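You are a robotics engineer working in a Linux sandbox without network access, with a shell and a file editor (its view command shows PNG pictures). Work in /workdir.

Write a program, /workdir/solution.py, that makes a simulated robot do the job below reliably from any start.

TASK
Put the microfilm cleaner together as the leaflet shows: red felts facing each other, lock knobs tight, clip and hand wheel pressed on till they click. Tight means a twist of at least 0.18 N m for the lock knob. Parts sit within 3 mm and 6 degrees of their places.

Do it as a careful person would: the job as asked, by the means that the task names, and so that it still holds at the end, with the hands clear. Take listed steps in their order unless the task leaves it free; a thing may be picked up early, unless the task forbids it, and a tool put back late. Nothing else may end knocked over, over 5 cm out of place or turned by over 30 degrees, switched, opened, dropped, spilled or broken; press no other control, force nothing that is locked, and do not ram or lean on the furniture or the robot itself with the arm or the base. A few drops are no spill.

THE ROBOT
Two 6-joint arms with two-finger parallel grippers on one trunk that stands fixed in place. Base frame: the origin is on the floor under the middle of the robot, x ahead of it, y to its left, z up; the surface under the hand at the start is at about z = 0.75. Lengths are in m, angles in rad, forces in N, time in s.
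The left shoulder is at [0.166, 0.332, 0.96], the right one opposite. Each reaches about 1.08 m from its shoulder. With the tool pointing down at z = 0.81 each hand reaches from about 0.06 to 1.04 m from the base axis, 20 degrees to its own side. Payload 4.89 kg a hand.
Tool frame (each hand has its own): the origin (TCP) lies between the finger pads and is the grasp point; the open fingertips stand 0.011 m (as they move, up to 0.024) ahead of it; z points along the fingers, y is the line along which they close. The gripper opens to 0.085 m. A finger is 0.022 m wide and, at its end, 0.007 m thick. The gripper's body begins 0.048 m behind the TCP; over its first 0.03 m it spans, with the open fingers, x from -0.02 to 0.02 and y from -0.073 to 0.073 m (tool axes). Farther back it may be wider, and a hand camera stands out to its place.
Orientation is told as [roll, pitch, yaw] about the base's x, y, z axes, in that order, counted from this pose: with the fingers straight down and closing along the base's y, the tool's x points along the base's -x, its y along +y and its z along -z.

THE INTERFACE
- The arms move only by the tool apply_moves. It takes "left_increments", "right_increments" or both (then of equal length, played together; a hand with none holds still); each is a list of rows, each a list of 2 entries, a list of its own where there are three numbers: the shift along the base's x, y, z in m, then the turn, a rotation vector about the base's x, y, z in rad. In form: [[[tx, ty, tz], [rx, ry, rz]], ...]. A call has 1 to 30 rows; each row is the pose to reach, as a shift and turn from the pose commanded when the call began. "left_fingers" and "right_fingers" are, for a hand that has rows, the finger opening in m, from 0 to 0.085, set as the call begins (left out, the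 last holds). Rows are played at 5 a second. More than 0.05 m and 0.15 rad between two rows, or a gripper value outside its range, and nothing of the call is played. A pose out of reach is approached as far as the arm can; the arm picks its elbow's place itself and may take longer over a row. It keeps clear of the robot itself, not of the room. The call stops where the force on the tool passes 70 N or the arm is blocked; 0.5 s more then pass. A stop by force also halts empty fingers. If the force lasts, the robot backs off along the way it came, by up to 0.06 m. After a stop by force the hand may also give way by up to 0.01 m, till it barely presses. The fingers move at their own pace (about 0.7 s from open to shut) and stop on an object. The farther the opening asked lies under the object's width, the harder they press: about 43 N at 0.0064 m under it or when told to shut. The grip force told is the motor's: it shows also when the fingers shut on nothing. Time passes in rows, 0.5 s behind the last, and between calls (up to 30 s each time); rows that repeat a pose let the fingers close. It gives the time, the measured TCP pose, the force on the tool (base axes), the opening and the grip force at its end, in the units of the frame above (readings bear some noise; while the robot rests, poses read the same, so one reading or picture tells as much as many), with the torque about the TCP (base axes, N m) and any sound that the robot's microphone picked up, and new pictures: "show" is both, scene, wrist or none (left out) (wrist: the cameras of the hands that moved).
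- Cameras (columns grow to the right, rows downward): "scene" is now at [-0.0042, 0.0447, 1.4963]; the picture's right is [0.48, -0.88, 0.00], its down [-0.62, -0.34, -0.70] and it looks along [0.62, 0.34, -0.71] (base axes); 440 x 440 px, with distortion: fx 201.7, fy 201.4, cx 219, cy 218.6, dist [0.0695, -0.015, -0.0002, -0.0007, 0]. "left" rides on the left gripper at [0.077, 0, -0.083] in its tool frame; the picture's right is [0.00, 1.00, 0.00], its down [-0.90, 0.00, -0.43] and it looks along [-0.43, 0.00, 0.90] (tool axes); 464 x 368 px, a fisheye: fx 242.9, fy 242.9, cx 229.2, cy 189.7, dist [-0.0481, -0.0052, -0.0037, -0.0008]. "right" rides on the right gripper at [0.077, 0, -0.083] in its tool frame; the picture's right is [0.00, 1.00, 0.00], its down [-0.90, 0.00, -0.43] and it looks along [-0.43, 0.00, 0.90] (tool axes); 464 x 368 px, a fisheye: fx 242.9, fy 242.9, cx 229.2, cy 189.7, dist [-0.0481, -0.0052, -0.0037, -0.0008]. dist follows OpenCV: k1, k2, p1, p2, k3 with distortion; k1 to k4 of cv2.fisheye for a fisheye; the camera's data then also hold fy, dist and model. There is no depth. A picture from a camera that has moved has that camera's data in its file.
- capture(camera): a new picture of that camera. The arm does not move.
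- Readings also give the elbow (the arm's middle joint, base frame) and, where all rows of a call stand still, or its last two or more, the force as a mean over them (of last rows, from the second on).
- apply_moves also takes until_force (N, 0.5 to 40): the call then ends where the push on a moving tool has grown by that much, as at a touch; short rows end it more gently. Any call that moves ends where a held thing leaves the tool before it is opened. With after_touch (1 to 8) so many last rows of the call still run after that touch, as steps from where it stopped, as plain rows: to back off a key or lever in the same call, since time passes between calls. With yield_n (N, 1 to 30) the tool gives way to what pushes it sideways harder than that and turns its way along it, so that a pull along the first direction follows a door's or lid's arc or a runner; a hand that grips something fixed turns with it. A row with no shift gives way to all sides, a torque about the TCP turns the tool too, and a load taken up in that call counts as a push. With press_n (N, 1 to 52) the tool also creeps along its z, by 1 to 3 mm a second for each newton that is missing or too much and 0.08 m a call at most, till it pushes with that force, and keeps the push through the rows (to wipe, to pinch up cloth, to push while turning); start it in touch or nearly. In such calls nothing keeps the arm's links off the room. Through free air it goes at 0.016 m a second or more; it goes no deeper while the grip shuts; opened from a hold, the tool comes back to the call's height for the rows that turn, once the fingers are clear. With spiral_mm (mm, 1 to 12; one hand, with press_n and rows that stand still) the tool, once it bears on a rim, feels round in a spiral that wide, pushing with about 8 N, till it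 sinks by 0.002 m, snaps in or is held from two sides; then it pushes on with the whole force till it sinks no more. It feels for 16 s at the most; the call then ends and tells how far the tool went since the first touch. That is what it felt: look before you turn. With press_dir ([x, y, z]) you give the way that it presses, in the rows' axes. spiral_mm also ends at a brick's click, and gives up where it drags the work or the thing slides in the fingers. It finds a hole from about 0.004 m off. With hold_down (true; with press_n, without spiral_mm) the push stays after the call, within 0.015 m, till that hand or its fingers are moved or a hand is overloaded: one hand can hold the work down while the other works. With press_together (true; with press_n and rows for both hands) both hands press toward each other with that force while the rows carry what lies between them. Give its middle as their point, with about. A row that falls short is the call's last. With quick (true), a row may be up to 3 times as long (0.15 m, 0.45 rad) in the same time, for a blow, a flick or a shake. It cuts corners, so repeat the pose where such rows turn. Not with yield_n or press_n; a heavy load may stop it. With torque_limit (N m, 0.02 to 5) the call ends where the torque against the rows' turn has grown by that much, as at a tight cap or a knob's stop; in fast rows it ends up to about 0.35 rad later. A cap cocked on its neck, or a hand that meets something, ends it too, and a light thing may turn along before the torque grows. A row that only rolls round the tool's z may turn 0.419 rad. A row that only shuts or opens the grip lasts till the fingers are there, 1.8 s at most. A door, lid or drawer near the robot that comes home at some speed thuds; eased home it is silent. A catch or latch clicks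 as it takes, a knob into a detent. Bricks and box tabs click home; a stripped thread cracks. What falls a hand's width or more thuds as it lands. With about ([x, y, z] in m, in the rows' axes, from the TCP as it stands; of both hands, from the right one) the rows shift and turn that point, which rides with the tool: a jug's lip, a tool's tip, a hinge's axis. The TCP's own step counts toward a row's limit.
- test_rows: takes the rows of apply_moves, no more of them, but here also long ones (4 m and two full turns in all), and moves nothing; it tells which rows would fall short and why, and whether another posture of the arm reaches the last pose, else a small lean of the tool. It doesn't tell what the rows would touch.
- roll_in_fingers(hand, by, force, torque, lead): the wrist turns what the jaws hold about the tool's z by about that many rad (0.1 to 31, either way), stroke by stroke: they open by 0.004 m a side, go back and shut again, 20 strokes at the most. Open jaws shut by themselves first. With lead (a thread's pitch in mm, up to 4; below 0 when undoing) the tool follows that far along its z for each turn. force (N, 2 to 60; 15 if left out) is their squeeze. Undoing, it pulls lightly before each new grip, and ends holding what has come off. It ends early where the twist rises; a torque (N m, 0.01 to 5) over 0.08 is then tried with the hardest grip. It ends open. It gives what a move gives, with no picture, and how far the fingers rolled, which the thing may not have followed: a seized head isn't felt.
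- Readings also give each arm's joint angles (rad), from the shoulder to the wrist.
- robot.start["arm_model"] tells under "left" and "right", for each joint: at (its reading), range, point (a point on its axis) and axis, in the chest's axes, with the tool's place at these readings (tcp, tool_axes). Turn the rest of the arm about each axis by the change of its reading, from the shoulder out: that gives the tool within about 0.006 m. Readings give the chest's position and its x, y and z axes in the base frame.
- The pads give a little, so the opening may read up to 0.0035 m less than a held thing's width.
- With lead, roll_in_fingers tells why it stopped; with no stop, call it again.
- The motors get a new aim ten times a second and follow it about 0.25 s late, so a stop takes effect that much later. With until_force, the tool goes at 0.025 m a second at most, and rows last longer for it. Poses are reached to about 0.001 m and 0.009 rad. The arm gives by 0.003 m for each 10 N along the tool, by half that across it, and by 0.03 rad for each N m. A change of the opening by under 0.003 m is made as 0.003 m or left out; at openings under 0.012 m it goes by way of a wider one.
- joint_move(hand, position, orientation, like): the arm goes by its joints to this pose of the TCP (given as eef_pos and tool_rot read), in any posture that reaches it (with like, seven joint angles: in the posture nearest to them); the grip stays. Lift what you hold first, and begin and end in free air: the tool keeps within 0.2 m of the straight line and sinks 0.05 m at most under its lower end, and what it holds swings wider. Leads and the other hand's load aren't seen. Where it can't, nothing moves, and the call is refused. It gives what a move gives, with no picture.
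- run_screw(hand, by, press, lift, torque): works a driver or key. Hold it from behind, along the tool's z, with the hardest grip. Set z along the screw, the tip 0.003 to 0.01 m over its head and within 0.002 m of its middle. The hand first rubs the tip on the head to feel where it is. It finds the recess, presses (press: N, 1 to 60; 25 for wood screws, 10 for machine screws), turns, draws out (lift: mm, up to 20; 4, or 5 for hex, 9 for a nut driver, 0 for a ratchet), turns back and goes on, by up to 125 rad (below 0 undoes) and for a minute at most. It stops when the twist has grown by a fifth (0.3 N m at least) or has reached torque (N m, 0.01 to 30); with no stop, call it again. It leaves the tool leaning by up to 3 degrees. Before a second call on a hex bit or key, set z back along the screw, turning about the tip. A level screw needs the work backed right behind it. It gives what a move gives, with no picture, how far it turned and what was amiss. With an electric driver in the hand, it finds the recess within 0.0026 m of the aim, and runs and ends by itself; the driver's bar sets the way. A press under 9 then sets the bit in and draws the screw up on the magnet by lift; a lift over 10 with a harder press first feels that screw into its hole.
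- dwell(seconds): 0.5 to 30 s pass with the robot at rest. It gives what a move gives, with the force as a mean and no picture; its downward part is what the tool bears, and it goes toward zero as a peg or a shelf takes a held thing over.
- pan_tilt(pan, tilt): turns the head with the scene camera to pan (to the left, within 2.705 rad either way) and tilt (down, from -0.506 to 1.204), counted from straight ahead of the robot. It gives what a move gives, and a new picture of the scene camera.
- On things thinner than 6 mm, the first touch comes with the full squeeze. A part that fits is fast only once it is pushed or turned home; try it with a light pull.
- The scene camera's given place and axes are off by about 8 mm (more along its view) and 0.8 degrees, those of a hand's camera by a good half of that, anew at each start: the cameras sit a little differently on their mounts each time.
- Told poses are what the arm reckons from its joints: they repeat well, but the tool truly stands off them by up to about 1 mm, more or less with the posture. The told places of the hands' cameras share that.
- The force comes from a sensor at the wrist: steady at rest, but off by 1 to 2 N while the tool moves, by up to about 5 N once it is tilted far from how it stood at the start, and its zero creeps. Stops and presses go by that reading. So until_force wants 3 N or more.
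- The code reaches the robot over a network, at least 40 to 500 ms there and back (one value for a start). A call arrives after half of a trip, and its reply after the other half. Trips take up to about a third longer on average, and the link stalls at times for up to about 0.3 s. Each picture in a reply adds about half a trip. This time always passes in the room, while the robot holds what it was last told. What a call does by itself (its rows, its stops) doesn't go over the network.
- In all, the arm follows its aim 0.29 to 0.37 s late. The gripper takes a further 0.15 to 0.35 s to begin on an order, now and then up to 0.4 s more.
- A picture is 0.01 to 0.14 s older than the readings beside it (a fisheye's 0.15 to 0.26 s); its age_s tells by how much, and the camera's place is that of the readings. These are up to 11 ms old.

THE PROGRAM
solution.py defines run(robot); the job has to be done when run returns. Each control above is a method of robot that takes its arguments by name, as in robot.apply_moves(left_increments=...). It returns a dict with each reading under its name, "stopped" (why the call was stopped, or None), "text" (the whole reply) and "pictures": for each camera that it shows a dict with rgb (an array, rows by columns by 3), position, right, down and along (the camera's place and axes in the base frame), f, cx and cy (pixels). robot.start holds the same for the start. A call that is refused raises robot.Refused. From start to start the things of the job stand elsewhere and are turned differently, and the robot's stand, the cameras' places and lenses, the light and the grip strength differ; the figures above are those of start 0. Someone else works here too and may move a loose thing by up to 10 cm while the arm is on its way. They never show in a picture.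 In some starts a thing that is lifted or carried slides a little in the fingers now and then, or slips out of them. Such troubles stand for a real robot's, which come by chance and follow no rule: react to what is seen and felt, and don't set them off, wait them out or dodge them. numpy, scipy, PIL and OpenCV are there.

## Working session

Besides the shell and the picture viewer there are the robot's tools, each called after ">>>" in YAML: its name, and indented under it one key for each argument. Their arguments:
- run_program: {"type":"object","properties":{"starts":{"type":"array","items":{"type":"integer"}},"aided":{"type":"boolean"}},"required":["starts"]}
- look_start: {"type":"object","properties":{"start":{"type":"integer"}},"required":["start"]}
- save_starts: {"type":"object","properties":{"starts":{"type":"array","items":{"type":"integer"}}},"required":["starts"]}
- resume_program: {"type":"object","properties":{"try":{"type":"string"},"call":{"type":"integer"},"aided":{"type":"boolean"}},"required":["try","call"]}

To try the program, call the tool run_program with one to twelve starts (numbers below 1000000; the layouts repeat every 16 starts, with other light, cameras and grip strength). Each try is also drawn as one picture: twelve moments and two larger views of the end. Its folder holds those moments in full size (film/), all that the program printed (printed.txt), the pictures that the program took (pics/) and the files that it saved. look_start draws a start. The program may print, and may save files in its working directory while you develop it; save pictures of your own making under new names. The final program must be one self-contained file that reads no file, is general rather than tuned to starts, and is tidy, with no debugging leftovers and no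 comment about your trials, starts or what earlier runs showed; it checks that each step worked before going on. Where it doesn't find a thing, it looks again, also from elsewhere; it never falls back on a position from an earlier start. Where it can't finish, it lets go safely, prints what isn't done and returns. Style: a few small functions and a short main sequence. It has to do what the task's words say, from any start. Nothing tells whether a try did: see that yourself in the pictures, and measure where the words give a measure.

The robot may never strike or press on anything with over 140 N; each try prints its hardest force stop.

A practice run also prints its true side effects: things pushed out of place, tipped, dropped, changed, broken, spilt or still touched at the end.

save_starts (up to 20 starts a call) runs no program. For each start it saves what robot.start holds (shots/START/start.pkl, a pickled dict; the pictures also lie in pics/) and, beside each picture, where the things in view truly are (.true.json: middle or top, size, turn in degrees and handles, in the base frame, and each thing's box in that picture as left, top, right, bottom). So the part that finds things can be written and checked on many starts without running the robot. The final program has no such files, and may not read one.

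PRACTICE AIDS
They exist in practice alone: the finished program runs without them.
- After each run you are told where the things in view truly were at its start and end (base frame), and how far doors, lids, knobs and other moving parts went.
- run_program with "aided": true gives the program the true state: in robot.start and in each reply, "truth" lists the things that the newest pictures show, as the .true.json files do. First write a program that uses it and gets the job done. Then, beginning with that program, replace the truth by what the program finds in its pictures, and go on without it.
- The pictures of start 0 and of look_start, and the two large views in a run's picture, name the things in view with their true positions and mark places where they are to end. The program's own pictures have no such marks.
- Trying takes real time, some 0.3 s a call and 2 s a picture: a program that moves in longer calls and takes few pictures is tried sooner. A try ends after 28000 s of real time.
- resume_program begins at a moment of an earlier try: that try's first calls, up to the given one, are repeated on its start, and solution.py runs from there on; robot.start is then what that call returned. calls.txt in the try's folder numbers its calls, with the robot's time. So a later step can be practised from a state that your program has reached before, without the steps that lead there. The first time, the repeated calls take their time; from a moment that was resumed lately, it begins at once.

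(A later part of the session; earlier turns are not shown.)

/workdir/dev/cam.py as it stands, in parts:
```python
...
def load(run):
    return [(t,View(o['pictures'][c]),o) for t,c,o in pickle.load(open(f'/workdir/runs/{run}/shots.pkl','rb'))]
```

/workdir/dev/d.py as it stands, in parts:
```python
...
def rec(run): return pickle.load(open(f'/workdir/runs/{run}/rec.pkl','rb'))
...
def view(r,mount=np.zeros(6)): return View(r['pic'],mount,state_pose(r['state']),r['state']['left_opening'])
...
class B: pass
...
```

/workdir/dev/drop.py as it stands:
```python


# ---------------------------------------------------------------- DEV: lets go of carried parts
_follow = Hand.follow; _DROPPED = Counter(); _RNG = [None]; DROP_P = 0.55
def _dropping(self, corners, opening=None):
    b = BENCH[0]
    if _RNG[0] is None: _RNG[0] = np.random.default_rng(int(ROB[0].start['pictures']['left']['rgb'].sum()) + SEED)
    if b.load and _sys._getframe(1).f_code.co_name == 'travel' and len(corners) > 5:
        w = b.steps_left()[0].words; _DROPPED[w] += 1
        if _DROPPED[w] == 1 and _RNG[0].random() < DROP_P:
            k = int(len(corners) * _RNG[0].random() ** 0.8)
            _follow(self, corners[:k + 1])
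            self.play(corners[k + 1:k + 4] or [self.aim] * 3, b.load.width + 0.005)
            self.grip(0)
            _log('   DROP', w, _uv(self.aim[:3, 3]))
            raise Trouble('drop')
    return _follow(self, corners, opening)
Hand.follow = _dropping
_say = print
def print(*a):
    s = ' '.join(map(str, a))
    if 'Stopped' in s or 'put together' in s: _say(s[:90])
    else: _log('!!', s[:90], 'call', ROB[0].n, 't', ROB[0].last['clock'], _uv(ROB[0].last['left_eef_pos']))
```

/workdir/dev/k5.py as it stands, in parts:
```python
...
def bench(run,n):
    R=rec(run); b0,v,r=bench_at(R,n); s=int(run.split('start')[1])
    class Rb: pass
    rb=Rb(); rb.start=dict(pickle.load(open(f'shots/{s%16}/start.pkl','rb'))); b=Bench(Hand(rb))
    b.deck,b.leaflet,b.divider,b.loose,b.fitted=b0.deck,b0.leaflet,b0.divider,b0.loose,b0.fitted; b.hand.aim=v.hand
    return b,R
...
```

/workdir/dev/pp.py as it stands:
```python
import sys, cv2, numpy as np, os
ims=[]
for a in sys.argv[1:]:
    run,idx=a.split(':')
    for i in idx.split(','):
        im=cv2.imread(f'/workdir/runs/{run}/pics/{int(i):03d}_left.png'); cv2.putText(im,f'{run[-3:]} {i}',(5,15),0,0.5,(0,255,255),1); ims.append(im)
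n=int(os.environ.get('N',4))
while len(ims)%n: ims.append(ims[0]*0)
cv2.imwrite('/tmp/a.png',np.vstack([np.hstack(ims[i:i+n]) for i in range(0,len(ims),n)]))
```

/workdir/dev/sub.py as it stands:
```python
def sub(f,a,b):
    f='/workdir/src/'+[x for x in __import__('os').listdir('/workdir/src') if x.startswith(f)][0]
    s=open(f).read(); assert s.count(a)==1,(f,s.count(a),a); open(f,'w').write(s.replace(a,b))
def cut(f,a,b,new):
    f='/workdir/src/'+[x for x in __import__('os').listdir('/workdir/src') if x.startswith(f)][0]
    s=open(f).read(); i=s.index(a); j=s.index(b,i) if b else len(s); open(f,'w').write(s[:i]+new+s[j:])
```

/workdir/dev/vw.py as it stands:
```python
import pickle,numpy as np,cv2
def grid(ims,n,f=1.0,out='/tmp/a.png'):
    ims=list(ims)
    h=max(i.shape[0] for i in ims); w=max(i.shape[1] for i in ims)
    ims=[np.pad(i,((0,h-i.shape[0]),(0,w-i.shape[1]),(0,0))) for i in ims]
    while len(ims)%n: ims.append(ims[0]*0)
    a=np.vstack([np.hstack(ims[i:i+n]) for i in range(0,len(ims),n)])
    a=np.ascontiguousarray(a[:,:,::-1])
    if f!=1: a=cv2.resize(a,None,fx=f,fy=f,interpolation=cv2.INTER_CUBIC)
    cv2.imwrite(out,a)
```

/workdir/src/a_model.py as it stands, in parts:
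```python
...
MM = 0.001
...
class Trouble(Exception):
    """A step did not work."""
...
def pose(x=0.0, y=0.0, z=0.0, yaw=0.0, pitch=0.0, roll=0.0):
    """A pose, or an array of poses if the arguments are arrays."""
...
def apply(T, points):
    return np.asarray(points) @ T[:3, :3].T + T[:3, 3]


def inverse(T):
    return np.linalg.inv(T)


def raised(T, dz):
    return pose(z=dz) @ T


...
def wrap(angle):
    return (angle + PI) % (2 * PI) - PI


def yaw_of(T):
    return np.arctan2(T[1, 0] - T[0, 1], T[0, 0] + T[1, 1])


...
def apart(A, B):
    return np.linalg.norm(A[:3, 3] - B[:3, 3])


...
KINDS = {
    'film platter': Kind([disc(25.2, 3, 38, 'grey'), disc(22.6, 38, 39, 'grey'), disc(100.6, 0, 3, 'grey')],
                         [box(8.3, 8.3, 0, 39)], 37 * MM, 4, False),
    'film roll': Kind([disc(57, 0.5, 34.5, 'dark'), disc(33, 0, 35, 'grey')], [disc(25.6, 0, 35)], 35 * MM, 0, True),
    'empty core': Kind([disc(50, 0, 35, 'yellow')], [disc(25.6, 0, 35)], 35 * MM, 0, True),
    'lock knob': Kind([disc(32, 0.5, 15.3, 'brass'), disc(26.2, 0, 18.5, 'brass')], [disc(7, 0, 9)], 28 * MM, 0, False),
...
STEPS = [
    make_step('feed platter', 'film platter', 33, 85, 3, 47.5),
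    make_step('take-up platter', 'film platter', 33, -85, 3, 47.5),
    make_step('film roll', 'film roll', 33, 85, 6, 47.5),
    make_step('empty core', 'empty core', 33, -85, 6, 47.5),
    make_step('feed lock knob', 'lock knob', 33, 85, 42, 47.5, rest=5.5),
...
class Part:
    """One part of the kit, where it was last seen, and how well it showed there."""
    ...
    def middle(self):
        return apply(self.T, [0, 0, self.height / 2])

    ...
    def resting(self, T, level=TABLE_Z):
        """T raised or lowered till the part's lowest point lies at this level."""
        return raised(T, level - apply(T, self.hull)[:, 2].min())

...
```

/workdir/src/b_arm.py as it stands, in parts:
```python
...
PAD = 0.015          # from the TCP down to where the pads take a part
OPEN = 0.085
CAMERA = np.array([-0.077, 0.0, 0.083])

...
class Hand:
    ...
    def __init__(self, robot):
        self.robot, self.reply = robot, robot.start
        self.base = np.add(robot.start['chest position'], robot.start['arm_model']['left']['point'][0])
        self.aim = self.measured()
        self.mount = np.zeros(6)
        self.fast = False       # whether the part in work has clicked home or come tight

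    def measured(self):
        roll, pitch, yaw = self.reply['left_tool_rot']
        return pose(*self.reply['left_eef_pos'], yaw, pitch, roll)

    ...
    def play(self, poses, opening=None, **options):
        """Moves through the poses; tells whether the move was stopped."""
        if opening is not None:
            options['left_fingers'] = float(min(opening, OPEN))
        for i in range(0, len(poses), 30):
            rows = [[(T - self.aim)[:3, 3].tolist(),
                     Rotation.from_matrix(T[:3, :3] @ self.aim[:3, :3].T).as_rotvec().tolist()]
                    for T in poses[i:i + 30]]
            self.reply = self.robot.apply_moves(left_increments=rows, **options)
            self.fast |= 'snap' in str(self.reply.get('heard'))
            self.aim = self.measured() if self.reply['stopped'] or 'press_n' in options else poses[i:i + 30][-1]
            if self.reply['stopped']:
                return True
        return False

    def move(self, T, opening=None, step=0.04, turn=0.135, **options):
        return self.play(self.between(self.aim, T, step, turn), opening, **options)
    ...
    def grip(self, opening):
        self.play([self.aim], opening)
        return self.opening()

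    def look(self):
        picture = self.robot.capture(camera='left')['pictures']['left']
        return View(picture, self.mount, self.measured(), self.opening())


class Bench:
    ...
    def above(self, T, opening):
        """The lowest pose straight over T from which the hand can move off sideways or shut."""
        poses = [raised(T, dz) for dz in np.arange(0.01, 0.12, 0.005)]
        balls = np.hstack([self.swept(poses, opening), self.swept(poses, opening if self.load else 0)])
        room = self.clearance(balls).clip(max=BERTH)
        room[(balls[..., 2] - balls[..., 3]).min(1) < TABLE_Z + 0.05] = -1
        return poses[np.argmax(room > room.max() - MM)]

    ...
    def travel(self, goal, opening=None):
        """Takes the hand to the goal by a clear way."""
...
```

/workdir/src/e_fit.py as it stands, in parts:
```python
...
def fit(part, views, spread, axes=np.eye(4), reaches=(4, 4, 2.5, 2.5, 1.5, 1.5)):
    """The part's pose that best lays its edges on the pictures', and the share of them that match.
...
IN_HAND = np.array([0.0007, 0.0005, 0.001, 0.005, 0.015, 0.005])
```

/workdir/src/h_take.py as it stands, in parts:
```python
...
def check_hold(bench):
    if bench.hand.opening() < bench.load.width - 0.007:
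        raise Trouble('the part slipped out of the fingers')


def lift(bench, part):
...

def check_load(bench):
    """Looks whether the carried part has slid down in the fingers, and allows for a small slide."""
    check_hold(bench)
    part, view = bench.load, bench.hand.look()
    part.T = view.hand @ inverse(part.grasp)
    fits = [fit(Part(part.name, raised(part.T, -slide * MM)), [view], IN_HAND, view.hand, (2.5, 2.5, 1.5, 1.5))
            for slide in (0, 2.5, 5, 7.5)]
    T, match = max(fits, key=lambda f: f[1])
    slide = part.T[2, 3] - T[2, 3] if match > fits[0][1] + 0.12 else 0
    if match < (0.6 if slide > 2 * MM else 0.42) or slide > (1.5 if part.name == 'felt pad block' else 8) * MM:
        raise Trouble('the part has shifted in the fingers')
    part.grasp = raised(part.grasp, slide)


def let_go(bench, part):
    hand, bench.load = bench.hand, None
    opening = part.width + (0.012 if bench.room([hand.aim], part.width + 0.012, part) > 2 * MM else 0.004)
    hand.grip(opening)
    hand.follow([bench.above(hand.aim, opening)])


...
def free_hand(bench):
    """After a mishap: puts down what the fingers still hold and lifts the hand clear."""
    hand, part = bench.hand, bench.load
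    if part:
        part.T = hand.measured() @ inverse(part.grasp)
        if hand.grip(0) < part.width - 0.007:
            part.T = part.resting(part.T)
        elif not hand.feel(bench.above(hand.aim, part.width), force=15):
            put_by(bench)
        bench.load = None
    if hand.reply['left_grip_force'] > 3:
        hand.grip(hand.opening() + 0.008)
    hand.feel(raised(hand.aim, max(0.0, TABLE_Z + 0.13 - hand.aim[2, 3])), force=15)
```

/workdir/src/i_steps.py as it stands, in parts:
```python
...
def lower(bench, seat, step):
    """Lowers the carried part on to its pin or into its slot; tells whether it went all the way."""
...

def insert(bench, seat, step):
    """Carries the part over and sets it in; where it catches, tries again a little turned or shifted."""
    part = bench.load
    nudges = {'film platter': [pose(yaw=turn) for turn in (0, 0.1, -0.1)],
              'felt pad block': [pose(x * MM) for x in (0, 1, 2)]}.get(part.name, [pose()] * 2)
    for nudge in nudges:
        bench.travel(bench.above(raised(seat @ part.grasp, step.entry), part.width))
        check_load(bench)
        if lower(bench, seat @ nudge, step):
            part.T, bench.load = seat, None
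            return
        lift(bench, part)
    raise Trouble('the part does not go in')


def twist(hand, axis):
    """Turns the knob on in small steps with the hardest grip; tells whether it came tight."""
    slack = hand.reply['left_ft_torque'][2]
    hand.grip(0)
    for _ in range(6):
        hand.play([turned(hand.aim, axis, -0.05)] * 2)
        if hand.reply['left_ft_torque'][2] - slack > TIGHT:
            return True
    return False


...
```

View /tmp/a.png

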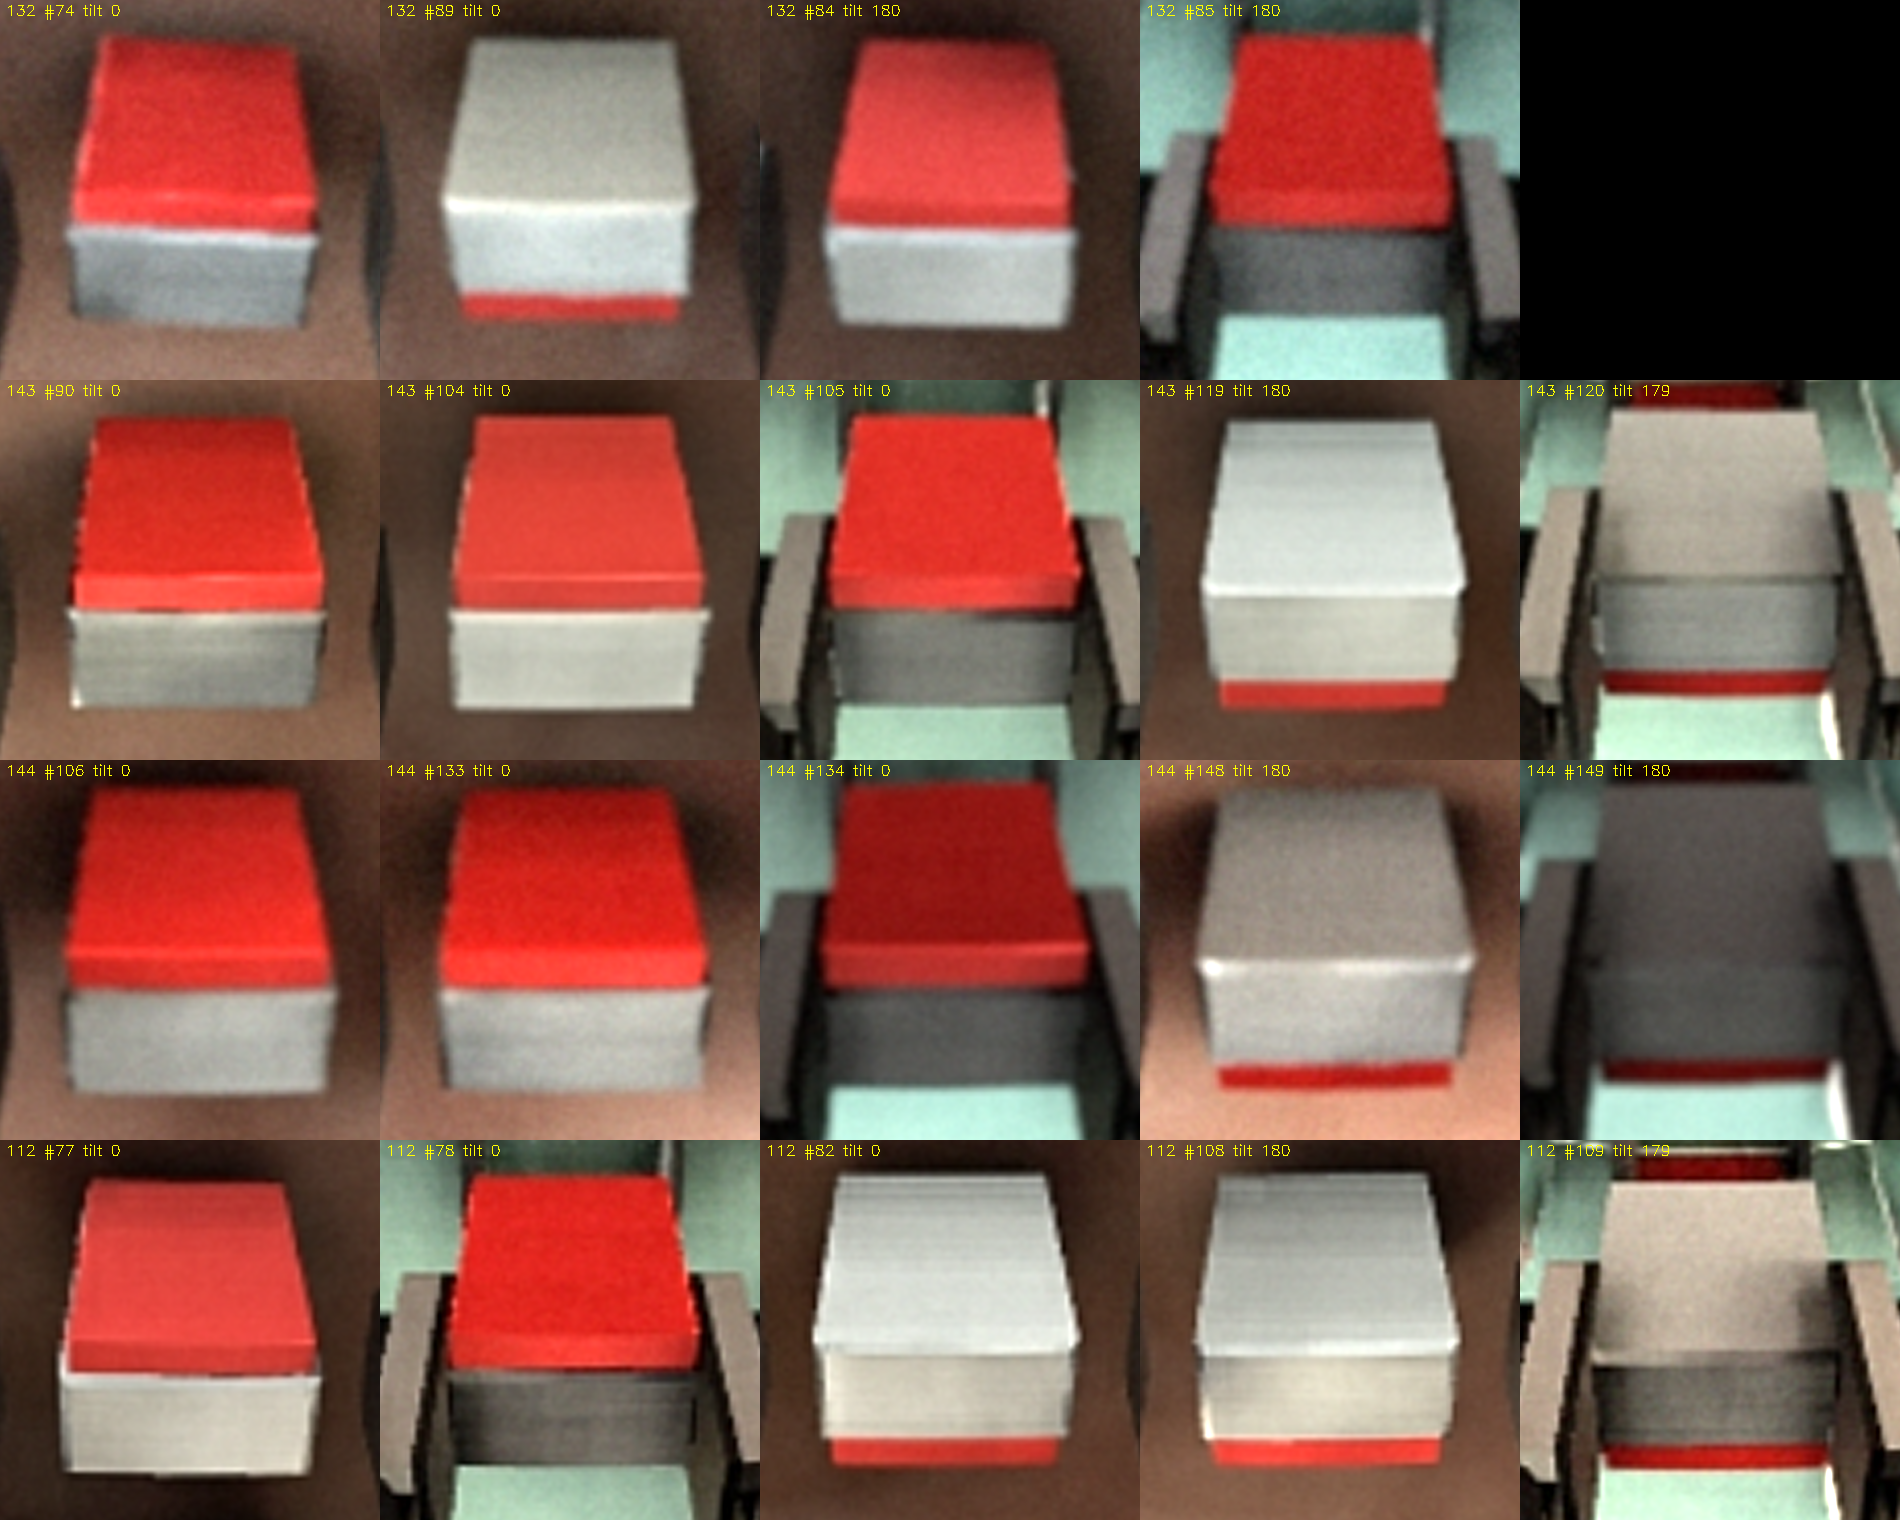

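```bash
cd /workdir; cat > dev/u4.py <<'EOF'
from d import *
for run in sum((runs(p) for p in sys.argv[1:]),[]):
    R=rec(run); rs=R['rec']; D=R['extra']['deck']; s=run[-3:]
    for st in STEPS[:2]:
        c=(D@st.seat)[:3,3]; seq=[]
        for r in rs:
            for t in r['truth']:
                if t['name']=='film platter' and np.linalg.norm((t['centre']-c)[:2])<0.003 and t['centre'][2]<0.804:
                    y=round((t['yaw']+45)%90-45)
                    if not seq or seq[-1][0]!=y: seq.append((y,len(r.get('done',[]))))
        s+='  | '+' '.join(f'{y}@{n}' for y,n in seq).ljust(28)
    print(s)
EOF
python3 dev/u4.py 015 021 022 023; grep -h -B1 -A0 "lower" runs/02[123]*/log.txt | grep -c "lower False"
```

```text
t68  | 1@0 0@0 1@0                   | -1@0                        
t69  | 0@0                           | -1@0                        
t70  | 1@0                           | -3@0                        
t71  | -1@0                          | 0@0                         
t72  | 1@0 0@0                       | 0@0                         
t73  | 0@0                           | 1@0                         
t74  | 0@0                           | 0@0                         
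t75  | 0@0                           | 1@0 0@0                     
20Traceback (most recent call last):
  File "/workdir/dev/u4.py", line 5, in <module>
    c=(D@st.seat)[:3,3]; seq=[]
       ~^~~~~~~~
ValueError: matmul: Input operand 0 does not have enough dimensions (has 0, gufunc core with signature (n?,k),(k,m?)->(n?,m?) requires 1)
```

```bash
cd /workdir; ls runs/026_start204/pics | grep png | tr '\n' ' ' | sed 's/_left.png//g' | cut -c1-400; sed -n 44,125p runs/026_start204/calls.txt | awk '{printf "%s:%s:%s ", $1,$2,substr($4,1,1)}'
```

```text
000 000_right.png 000_scene.png 003 006 008 011 013 016 018 021 023 026 030 032 034 037 039 041 044 047 049 053 058 065 068 070 074 079 089 092 094 098 103 110 112 114 118 123 130 132 134 138 142 217 220 222 225 230 277 279 281 284 288 297 299 301 304 309 317 319 322 325 329 343 345 347 350 354 361 363 365 369 378 380 382 384 387 392 398 400 402 405 414 416 418 420 423 428 443 
44:74.6:a 45:78.2:a 46:81.2:a 47:81.3:c 48:82.4:a 49:86.3:a 50:87.7:a 51:89.1:a 52:90.3:a 53:90.4:c 54:93.4:a 55:93.6:c 56:96.8:a 57:96.9:c 58:98.2:a 59:101.0:a 60:101.2:c 61:103.5:a 62:106.9:a 63:110.2:a 64:110.3:c 65:111.4:a 66:114.1:a 67:124.6:a 68:125.6:a 69:126.7:a 70:128.1:a 71:129.8:a 72:130.0:c 73:132.8:a 74:132.9:c 75:136.2:a 76:136.3:c 77:137.6:a 78:140.8:a 79:140.9:c 80:143.3:a 81:146.8:a 82:152.6:a 83:152.7:c 84:153.8:a 85:157.5:a 86:158.9:a 87:160.2:a 88:162.0:a 89:162.1:c 90:164.8:a 91:165.0:c 92:167.1:a 93:167.2:c 94:168.5:a 95:171.2:a 96:171.3:c 97:173.6:a 98:177.0:a 99:182.3:a 100:182.4:c 101:183.5:a 102:187.2:a 103:188.8:a 104:190.1:a 105:191.9:a 106:192.0:c 107:196.7:a 108:196.9:c 109:199.0:a 110:199.1:c 111:201.3:a 112:204.6:a 113:204.8:c 114:206.6:a 115:210.2:a 116:214.9:a 117:215.0:c 118:216.1:a 119:217.3:a 120:218.9:a 121:222.4:a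 122:223.8:a 123:227.3:a 124:228.7:a 125:232.7:a 
```

```bash
cd /workdir; sed -i "s/s=run\[-3:\]$/s=run[-3:]\n    if D is None: continue/" dev/u4.py; python3 dev/u4.py 015 021 022 023 | tail -38; grep -h -E "^(feed platter|take-up platter|film roll) t|lower" runs/0{15,21,22,23}*/log.txt | awk '/ t /{w=$1$2} /lower/&&w~/platter/{c[$2]++} END{for(k in c)print k,c[k]}'; python3 dev/pp.py 026_start204:68,70,74,79,89,130,297,443
```

```text
t74  | 0@0                           | 0@0                         
t75  | 0@0                           | 1@0 0@0                     
t77  | 0@0 1@0                       | 0@0                         
t78  | -1@0                          | 0@0                         
t79  | 0@0                           | 6@0 5@0                     
t69  | 0@0                           | 0@1                         
t70  | 1@0 0@2                       | 0@1                         
t78  | 0@0                           | 0@1                         
t79  | -1@0 0@2                      | 0@1 1@4                     
102  | 0@0                           | 0@1                         
111  | -7@0                          |                             
117  | 0@0                           | 0@1                         
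119  | 0@0                           | -1@1 0@2                    
120  | 0@0                           | 0@1                         
121  | 0@0                           | -1@1                        
148  | 0@0                           | 0@1                         
111  | 4@0                           |                             
112  | -1@0 0@2                      | 0@1                         
128  | 0@0 1@2                       | 0@1                         
129  | 0@0                           | 0@1                         
130  | -1@0                          | 0@1                         
131  | -3@0                          | -1@1 0@3                    
132  | 2@0                           | -1@1                        
133  | 0@0                           | 0@1                         
134  | 0@0                           | 1@1                         
135  | 0@0                           | 0@1 -1@3 0@4 -1@5           
136  | 0@0                           | 0@1                         
137  | 0@0                           | 0@1                         
138  | 0@0                           | 0@1 -1@2 0@2                
139  | 0@0 1@2                       | -1@1                        
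140  | 0@0                           | 0@1                         
141  | 0@0                           | 0@1                         
142  | 0@0                           | 0@1                         
143  | 1@0                           | 0@1                         
144  | 1@0                           | 0@1                         
145  | 0@0                           | 0@1                         
146  | 0@0                           | 1@1 0@2 1@5                 
147  | 0@0                           | 0@1                         
True 64
False 18
```

View /tmp/a.png

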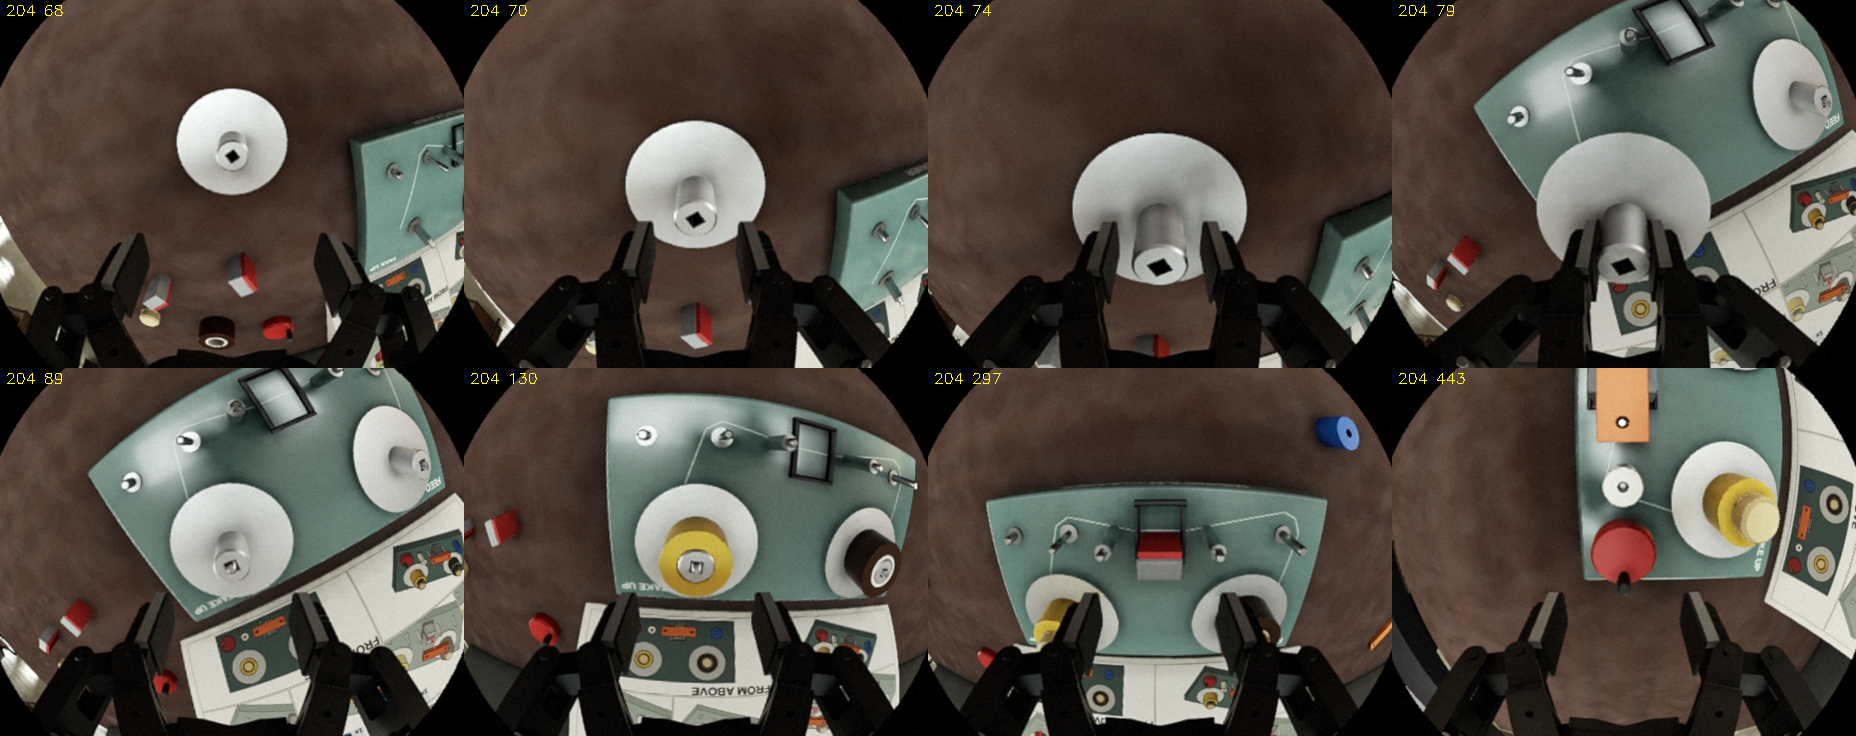

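```bash
cd /workdir; for r in 015_start79 015_start70 022_start131 022_start132; do echo == $r; awk '/^film roll t/{exit} /platter|measure|load|lower|!!/{print}' runs/$r/log.txt | cut -c1-150; done; echo; for f in runs/02[123]*/log.txt; do awk '/^film roll t/{exit} /^    load/{for(i=1;i<=NF;i++) if($i=="dyaw") printf "%s ", $(i+1)} /lower/{printf "%s ", substr($2,1,1)}' $f; echo -n "| "; done
```

```text
== 015_start79
film platter t 51.5 call 32 #14 spot [109. 296. -10.] -> [109. 297. -10.] views 1 | true [ 0.4 -0.4 -0.4] tilt 0/0 dyaw 1.3 loose 12
    measure 0.73  | true [ 0.3 -0.3 -0.8] tilt 0/0 dyaw 0.3
    measure 0.75  | true [ 0.2 -0.3 -1.1] tilt 0/0 dyaw 0.4
    load 0.82 #17   | true [ 1.  -0.1 -1. ] tilt 0/0 dyaw -0.2
    lower True [ 1.6 -0.9  0.8] call 45
film platter t 89.5 call 51 #19 spot [ 213. -372.  -11.] -> [ 213. -373.  -10.] views 1 | true [ 0.8  0.1 -0.4] tilt 0/0 dyaw 7.0 loose 11
    measure 0.77  | true [ 0.8  0.1 -0.6] tilt 0/0 dyaw 2.1
    measure 0.79  | true [ 0.7 -0.  -0.9] tilt 0/0 dyaw -0.3
    load 0.5 #22 SLID [  8.2   0.4 -10.1] rot [ 0.1 14.9  0.1]  | true [ 1.   0.1 -1.3] tilt 14/15 dyaw 6.0
    lower True [0.5 0.1 1.2] call 64
== 015_start70
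film platter t 49.9 call 32 #14 spot [-122.  426.  -10.] -> [-123.  427.  -10.] views 1 | true [ 0.3  0.4 -1.1] tilt 0/0 dyaw -3.8 loose 12
    measure failed, match 0.04 # 15  | true [ -4.3 -53.9  -1.2] tilt 0/0 dyaw -2.8
!! feed platter: the part is no longer where it was seen call 34 t 52.6 [-122.  427.   42.]
film platter t 69.2 call 41 #18 spot [-123.  427.  -10.] -> [-80. 395. -10.] views 3 | true [-0.1  0.9 -1.8] tilt 0/0 dyaw 2.9 loose 12
    measure 0.72  | true [ 0.9 -0.5 -2. ] tilt 0/0 dyaw 1.5
    measure 0.71  | true [ 0.9 -0.5 -2. ] tilt 0/0 dyaw 0.5
    load 0.84 #21   | true [ 0.8 -0.1 -1.4] tilt 0/0 dyaw 0.7
    lower True [ 0.6 -0.   1. ] call 52
film platter t 99.5 call 58 #23 spot [  84. -317.  -10.] -> [  82. -318.  -10.] views 1 | true [ 0.2  0.8 -1. ] tilt 0/0 dyaw -7.0 loose 11
    measure 0.67  | true [ 0.2  0.6 -1.3] tilt 0/0 dyaw -1.9
    measure 0.67  | true [ 0.1  0.5 -1.5] tilt 0/0 dyaw -1.1
    load 0.69 #26 SLID [-0.3 -0.4 -1.1] rot [0.  0.6 1.2]  | true [ 0.8  0.5 -1. ] tilt 0/1 dyaw -3.4
    lower True [-0.2 -0.   0.9] call 69
== 022_start131
feed platter t 63.8 call 34 #15 spot [ 68. 323. -10.] -> [ 67. 324. -10.] views 1 | true [-0.5  0.6 -0.6] tilt 0/0 dyaw -2.6 loose 12
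    measure 0.72  | true [-0.2  0.5 -0.7] tilt 0/0 dyaw 0.4
    measure 0.74  | true [-0.2  0.4 -0.7] tilt 0/0 dyaw 0.3
!! feed platter: the arm was stopped in row 4 (left hand): the held thing left the tool; the  call 42 t 80.7 [ 56. 249.  63.]
    in place feed platter 3 None #20
feed platter t 101.2 call 51 #20 spot [ 56. 249. -10.] -> [ 64. 295. -10.] views 3 | true [-0.4  0.3 -0.9] tilt 0/0 dyaw 1.5 loose 11
    measure 0.74  | true [ 0.3 -0.1 -1.1] tilt 0/0 dyaw 0.1
    measure 0.74  | true [ 0.3 -0.2 -1. ] tilt 0/0 dyaw -0.0
    load [0.83, 0.83, 0.41, 0.24] #23   | true [-0.2  0.3 -0.9] tilt 0/0 dyaw -3.2
    lower True [ 0.4 -0.   0.8] call 62
    in place feed platter 1 (True, (1.0), 0.61, ' | true [-0.   0.2 -0.5] tilt 0/0 dyaw -17.2') #24
take-up platter t 138.0 call 68 #25 spot [  73. -302.  -10.] -> [  73. -302.  -10.] views 1 | true [ 0.3  0.7 -0.6] tilt 0/0 dyaw 3.4 loose 10
    measure 0.73  | true [ 0.7  0.5 -0.7] tilt 0/0 dyaw -0.7
    measure 0.74  | true [ 0.6  0.4 -0.9] tilt 0/0 dyaw -0.2
    load [0.83, 0.82, 0.79, 0.23] #28   | true [-0.1  0.2 -1.1] tilt 0/0 dyaw -0.7
    lower True [ 0.4 -0.2  0.6] call 79
    in place take-up platter 1 (True, (1.0), 0.65, ' | true [-0.   0.1 -0.5] tilt 0/0 dyaw -12.5') #29
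== 022_start132
feed platter t 65.1 call 34 #15 spot [-67. 278. -10.] -> [-67. 278. -10.] views 1 | true [-0.4  0.4 -0.8] tilt 0/0 dyaw -3.1 loose 12
    measure failed, match [0.89, 0.99, 0.99, 0.06] # 16  | true [57.2 27.1 -0.6] tilt 0/0 dyaw -2.1
!! feed platter: the part is no longer where it was seen call 36 t 68.6 [-67. 278.  47.]
    in place feed platter 3 None #19
feed platter t 88.8 call 43 #19 spot [-67. 278. -10.] -> [-37. 334. -10.] views 3 | true [-0.2 -0.6 -0.9] tilt 0/0 dyaw -0.1 loose 12
    measure 0.74  | true [-0.6 -0.3 -0.9] tilt 0/0 dyaw 0.1
    measure 0.74  | true [-0.5 -0.3 -0.8] tilt 0/0 dyaw 0.5
!! feed platter: the arm was stopped in row 5 (left hand): the held thing left the tool; the  call 51 t 107.9 [ -9. 236.  58.]
    in place feed platter 3 None #24
feed platter t 129.8 call 60 #24 spot [ -9. 236. -10.] -> [-25. 289. -10.] views 3 | true [ 0.1  0.2 -1.1] tilt 0/0 dyaw -0.7 loose 12
    measure 0.72  | true [ 0.3 -0.5 -1. ] tilt 0/0 dyaw -1.2
    measure 0.75  | true [ 0.3 -0.6 -0.9] tilt 0/0 dyaw -0.7
    load [0.88, 0.88, 0.8, 0.21] #27   | true [ 0.2 -0.2 -0.4] tilt 0/0 dyaw -0.1
    lower True [-0.2 -0.6  3. ] call 73
    in place feed platter 1 (True, (1.0), 0.59, ' | true [ 0.4 -0.2 -0.7] tilt 0/0 dyaw 3.0') #28
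take-up platter t 174.6 call 79 #29 spot [-218. -233.  -10.] -> [-218. -233.  -10.] views 1 | true [ 0.3  0.2 -0.9] tilt 0/0 dyaw -1.1 loose 11
    measure 0.78  | true [ 0.5  0.1 -0.9] tilt 0/0 dyaw 0.2
    measure 0.78  | true [ 0.5 -0.  -0.8] tilt 0/0 dyaw -0.1
    load [0.82, 0.82, 0.78, 0.18] #32   | true [-0.2  0.3 -0.6] tilt 0/0 dyaw -1.1
    lower True [0.4 0.1 0.1] call 90
    in place take-up platter 1 (True, (1.0), 0.71, ' | true [-0.2 -0.3 -0.7] tilt 0/0 dyaw 3.5') #33

-0.0 T -0.0 T | 3.2 T -2.8 F -2.8 F -3.1 F 2.9 F 3.0 F 3.1 F 0.0 F -0.4 F -0.1 F -0.2 F 0.0 F -0.1 F -0.2 F -0.2 F -0.0 F 3.8 F 3.9 F 3.7 F | -0.1 T -0.3 T | -1.1 T -0.1 T | 0.2 T -1.0 T | -0.0 T -0.2 T | -0.3 T -1.0 T | -0.0 T -1.2 T | 0.1 T -0.1 T | 0.9 T 0.2 T | -0.4 T 0.4 T | -1.1 T -0.4 T | 4.2 T | -1.1 T -0.2 T | -0.3 T 0.4 T | -0.2 T 0.1 T | -1.0 T -0.0 T | -3.2 T -0.7 T | -0.1 T -1.1 T | -0.1 T -0.1 T | 0.1 T | -0.0 T 0.2 T | -0.0 T 0.0 T | 0.3 T -0.1 T | 0.2 T -0.4 T | -0.2 T -0.9 T | 0.0 T -0.3 T | 0.0 T -0.1 T | -0.0 T | 0.8 T -0.1 T | 0.7 T 0.2 T | -0.1 T 0.1 T | -0.3 T 0.7 T | -0.1 T 0.2 T | 
```

```bash
cd /workdir; cat > dev/u5.py <<'EOF'
from d import *
res={'film platter':[], 'hand wheel':[]}
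for run in runs('015')+runs('021')+runs('022')+runs('023'):
    R=rec(run); rs=R['rec']
    for i,r in enumerate(rs):
        if r['tag']!='check_load' or not r.get('load') or r['load'][0] not in res: continue
        name,_,G=r['load']; v=view(r,R['extra']['mount']); T=v.hand@inverse(G); n=KINDS[name].symmetry
        ts=[t for t in r['truth'] if t['name']==name]
        if not ts: continue
        t=min(ts,key=lambda t:np.linalg.norm(t['centre']-T[:3,3]))
        if t['tilt']>3: continue
        e=lambda T: np.degrees(wrap(n*(np.radians(t['yaw'])-yaw_of(T)))/n)
        T0,m0=fit(Part(name,T),[v],IN_HAND,v.hand,(2.5,2.5,1.5,1.5))
        out=[e(T),m0]
        for k in (0,0.12,-0.12,0.25):
            S=IN_HAND.copy(); S[3]=0.15
            T1,m1=fit(Part(name,T0@pose(yaw=k)),[v],S,T0,(2.5,2.5,1.5,1.5)); out+=[e(T1)]
        res[name].append((run[-3:],i,np.array(out)))
for k,L in res.items():
    A=np.array([x[2] for x in L]); print(k,len(L),'rms',np.sqrt((A**2).mean(0)),'max',abs(A).max(0),'mean',A.mean(0))
    for run,i,o in L:
        if abs(o[[0,2,3,4]]).max()>2: print('  ',run,i,o)
EOF
python3 dev/u5.py
```

```text
film platter 81 rms [1.37 0.84 0.81 1.79 1.6  3.54] max [ 4.17  0.95  5.13  9.72  3.21 16.72] mean [ 0.05  0.84  0.02 -1.4   1.43 -3.1 ]
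   t69 23 [ 0.09  0.81  0.38 -1.53  2.17 -4.08]
   t69 28 [-0.09  0.85  0.41 -1.34  2.02 -3.62]
   t78 23 [ 0.39  0.79  0.54 -1.32  2.61 -3.68]
   t79 18 [-1.12  0.82 -0.93 -2.16  0.21 -4.07]
   111 18 [ 3.22  0.87  0.53 -0.63  1.75 -1.93]
   111 28 [-2.8   0.82 -0.8  -2.08  0.5  -3.66]
   111 29 [-2.8   0.78 -0.73 -1.97  0.67 -3.65]
   111 30 [-3.08  0.83 -0.77 -2.12  0.52 -3.79]
   111 36 [ 2.95  0.78  1.63  0.21  2.99 -1.36]
   111 37 [ 3.    0.8   1.77  0.37  3.21 -1.25]
   111 38 [ 3.06  0.79  1.62  0.08  3.07 -1.68]
   111 76 [ 3.83  0.76  0.28 -1.12  1.89 -2.64]
   111 77 [ 3.88  0.81  0.41 -1.14  2.18 -2.76]
   111 78 [ 3.66  0.78  0.78 -1.03  2.56 -2.74]
   148 23 [-1.18  0.86 -0.93 -2.09  0.25 -3.46]
   111 18 [ 4.17  0.93  0.96 -0.24  2.29 -1.64]
   112 23 [-1.09  0.95 -0.63 -2.4   1.32 -4.59]
   112 33 [-0.15  0.91  0.09 -2.18  2.31 -4.62]
   131 23 [-3.2   0.85 -0.84 -2.31  0.42 -4.41]
   132 32 [-1.09  0.82 -0.87 -2.28  0.59 -4.07]
   133 41 [-0.1   0.88  1.09 -0.75  2.87 -2.77]
   139 25 [-0.86  0.87 -0.4  -2.11  1.19 -3.93]
   143 25 [ -1.89   0.2   -5.13  -9.72  -1.08 -16.72]
   143 31 [ 0.85  0.93  1.04 -0.22  2.29 -1.75]
   144 25 [ 0.74  0.88  1.   -0.11  2.1  -1.49]
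   146 25 [ 0.66  0.81  0.65 -1.14  2.64 -2.97]
hand wheel 24 rms [ 1.32  0.81  1.14  1.43  1.05 10.76] max [ 4.13  0.88  2.1   3.56  2.04 22.89] mean [-0.48  0.81 -0.59 -1.04 -0.27 -8.02]
   t69 83 [ 1.14  0.77  1.76  0.69  2.04 -6.08]
   t70 97 [-0.77  0.78 -2.1  -2.3  -1.69 -8.25]
   120 96 [ -2.17   0.83  -1.37  -1.55  -1.1  -22.38]
   112 143 [-1.25  0.77 -1.42 -3.56  0.97 -6.36]
   136 142 [ 1.16  0.72  0.48 -2.15  1.15 -3.8 ]
   146 177 [ -4.13   0.78  -1.84  -1.99  -1.69 -21.48]
```

```bash
cd /workdir; python3 - <<'EOF'
s=open('dev/u5.py').read()
s=s.replace("S[3]=0.15","S[3]=0.6").replace("fit(Part(name,T0@pose(yaw=k)),[v],S,T0,","fit(Part(name,T@pose(yaw=k)),[v],S,v.hand,").replace("(0,0.12,-0.12,0.25)","(0,0.12,-0.12,0.25,-0.35)")
open('dev/u5.py','w').write(s)
EOF
python3 dev/u5.py
```

```text
film platter 81 rms [1.37 0.84 1.61 0.85 1.57 0.73 1.67] max [ 4.17  0.95 13.65  5.88 13.14  3.83 13.69] mean [ 0.05  0.84  0.18 -0.04  0.3  -0.19  0.54]
   111 18 [ 3.22  0.87 -0.22 -0.3  -0.12 -0.43  0.14]
   111 28 [-2.8   0.82 -0.62 -0.7  -0.54 -0.77 -0.4 ]
   111 29 [-2.8   0.78 -0.33 -0.41 -0.25 -0.47 -0.08]
   111 30 [-3.08  0.83 -0.39 -0.45 -0.35 -0.54 -0.18]
   111 36 [2.95 0.78 1.31 1.17 1.44 1.02 1.74]
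   111 37 [3.   0.8  1.49 1.31 1.64 1.14 1.99]
   111 38 [3.06 0.79 1.28 1.04 1.45 0.89 1.77]
   111 76 [ 3.83  0.76 -0.68 -0.83 -0.48 -0.98 -0.13]
   111 77 [ 3.88  0.81 -0.5  -0.64 -0.38 -0.78 -0.1 ]
   111 78 [ 3.66  0.78 -0.14 -0.3   0.03 -0.52  0.36]
   111 18 [4.17 0.93 0.32 0.24 0.39 0.13 0.57]
   131 23 [-3.2   0.85 -0.43 -0.57 -0.24 -0.73  0.02]
   143 25 [-1.89  0.2  13.65  5.88 13.14  3.83 13.69]
hand wheel 24 rms [ 1.32  0.81  1.2   1.38  1.13 13.95 20.2 ] max [ 4.13  0.88  2.16  3.53  1.91 27.49 31.79] mean [ -0.48   0.81  -0.67  -0.88  -0.38 -10.72  18.28]
   t70 97 [ -0.77   0.78  -2.16  -2.3   -1.86 -22.58  13.46]
   120 96 [ -2.17   0.83  -0.83  -1.01  -0.57 -21.98  16.81]
   112 143 [-1.25  0.77 -1.27 -3.53  0.99 -4.16 28.4 ]
   146 177 [ -4.13   0.78  -1.34  -1.38  -1.28 -21.53   5.65]
```

```bash
cd /workdir/dev && python3 - <<'EOF'
from sub import *
sub('b_', """        self.aim = self.measured()
        self.mount = np.zeros(6)
        self.fast = False       # whether the part in work has clicked home or come tight
""", """        self.aim = self.measured()
        self.mount = np.zeros(6)
        self.earlier = self.aim     # where the hand was when the cause of its stop arose
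        self.fast = False           # whether the part in work has clicked home or come tight
""")
sub('b_', """            self.aim = self.measured() if self.reply['stopped'] or 'press_n' in options else poses[i:i + 30][-1]
            if self.reply['stopped']:
                return True
""", """            self.aim = self.measured() if self.reply['stopped'] or 'press_n' in options else poses[i:i + 30][-1]
            self.earlier = self.aim
            if self.reply['stopped']:
                self.earlier = poses[max(0, np.argmin([apart(T, self.aim) for T in poses]) - STOP_LAG)]
                return True
""")
sub('b_', """OPEN = 0.085
""", """STOP_LAG = 2         # rows that the arm runs on before a stop takes effect
OPEN = 0.085
""")
sub('h_', """        part.T = hand.measured() @ inverse(part.grasp)
        if hand.grip(0) < part.width - 0.007:
            part.T = part.resting(part.T)
""", """        part.T, lost_at = (T @ inverse(part.grasp) for T in (hand.measured(), hand.earlier))
        if hand.grip(0) < part.width - 0.007:
            part.T = part.resting(lost_at)
""")
cut('h_', "def check_load", "def let_go", '''def check_load(bench):
    """Looks whether the carried part has slid down or rolled between the pads, and allows for a small shift."""
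    check_hold(bench)
    part, view = bench.load, bench.hand.look()
    part.T = view.hand @ inverse(part.grasp)
    may_roll = part.kind.solids[0].round and part.kind.symmetry > 0
    spread = IN_HAND + [0, 0, 0, 0.6 * may_roll, 0, 0]
    fits = [fit(Part(part.name, raised(part.T, -slide * MM)), [view], spread, view.hand, (2.5, 2.5, 1.5, 1.5))
            for slide in (0, 2.5, 5, 7.5)]
    T, match = max(fits, key=lambda f: f[1])
    slide = part.T[2, 3] - T[2, 3] if match > fits[0][1] + 0.12 else 0
    if match < (0.6 if slide > 2 * MM else 0.42) or slide > (1.5 if part.name == 'felt pad block' else 8) * MM:
        raise Trouble('the part has shifted in the fingers')
    part.grasp = pose(z=slide, yaw=may_roll * yaw_of(inverse(T) @ part.T)) @ part.grasp


''')
cut('i_', "def insert", "def twist", '''def insert(bench, seat, step):
    """Carries the part over and sets it in; where it catches, tries again, a felt a little nearer the middle."""
    hand_load = bench.load
    for shift in (0, MM, 2 * MM):
        bench.travel(bench.above(raised(seat @ part.grasp, step.entry), part.width))
        check_load(bench)
        if lower(bench, seat @ pose(shift * (part.name == 'felt pad block')), step):
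            part.T, bench.load = seat, None
            return
        lift(bench, part)
    raise Trouble('the part does not go in')


'''.replace('hand_load','part'))
EOF
cd /workdir; sed -i 's/            self.grip(0)$/            self.grip(0); self.earlier = corners[min(k + 1, len(corners) - 1)]/' dev/drop.py
cat > dev/u6.py <<'EOF'
from d import *
# check_load on recorded pictures: residual yaw and outcome
import collections
res=collections.defaultdict(list)
for run in runs('021')+runs('022')+runs('023'):
    R=rec(run); rs=R['rec']
    for i,r in enumerate(rs):
        if r['tag']!='check_load' or not r.get('load') or r['load'][0] not in ('film platter','hand wheel'): continue
        name,_,G=r['load']; v=view(r,R['extra']['mount']); n=KINDS[name].symmetry
        b=B(); b.hand=B(); b.hand.look=lambda:v; b.hand.opening=lambda:1; b.load=Part(name,np.eye(4)); b.load.grasp=G.copy(); b.load.width=0.02
        ts=[t for t in r['truth'] if t['name']==name]
        t=min(ts,key=lambda t:np.linalg.norm(t['centre']-v.hand[:3,3]))
        try: check_load(b)
        except Trouble: print(run,i,name,'trouble, tilt',t['tilt']); continue
        T=v.hand@inverse(b.load.grasp)
        res[name].append([np.degrees(wrap(n*(np.radians(t['yaw'])-yaw_of(T)))/n),*(t['centre']-apply(T,[0,0,b.load.height/2]))*1e3,t['tilt']])
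for k,A in res.items(): A=np.array(A); print(k,len(A),A.mean(0),A.std(0),abs(A).max(0))
EOF
python3 dev/u6.py
```

```text
021_start111 84 film platter trouble, tilt 8
023_start143 25 film platter trouble, tilt 1
film platter 80 [ 0.13 -0.09  0.01 -0.27  0.03] [0.56 0.59 0.47 0.74 0.16] [1.66 1.37 1.34 2.77 1.  ]
hand wheel 24 [-0.67  0.24  0.06 -0.48  0.12] [1.19 0.6  0.51 0.64 0.33] [2.16 1.45 1.35 1.86 1.  ]
```

```bash
cd /workdir; cat src/*.py dev/rec.py > solution.py
```

```text
(no output)
```

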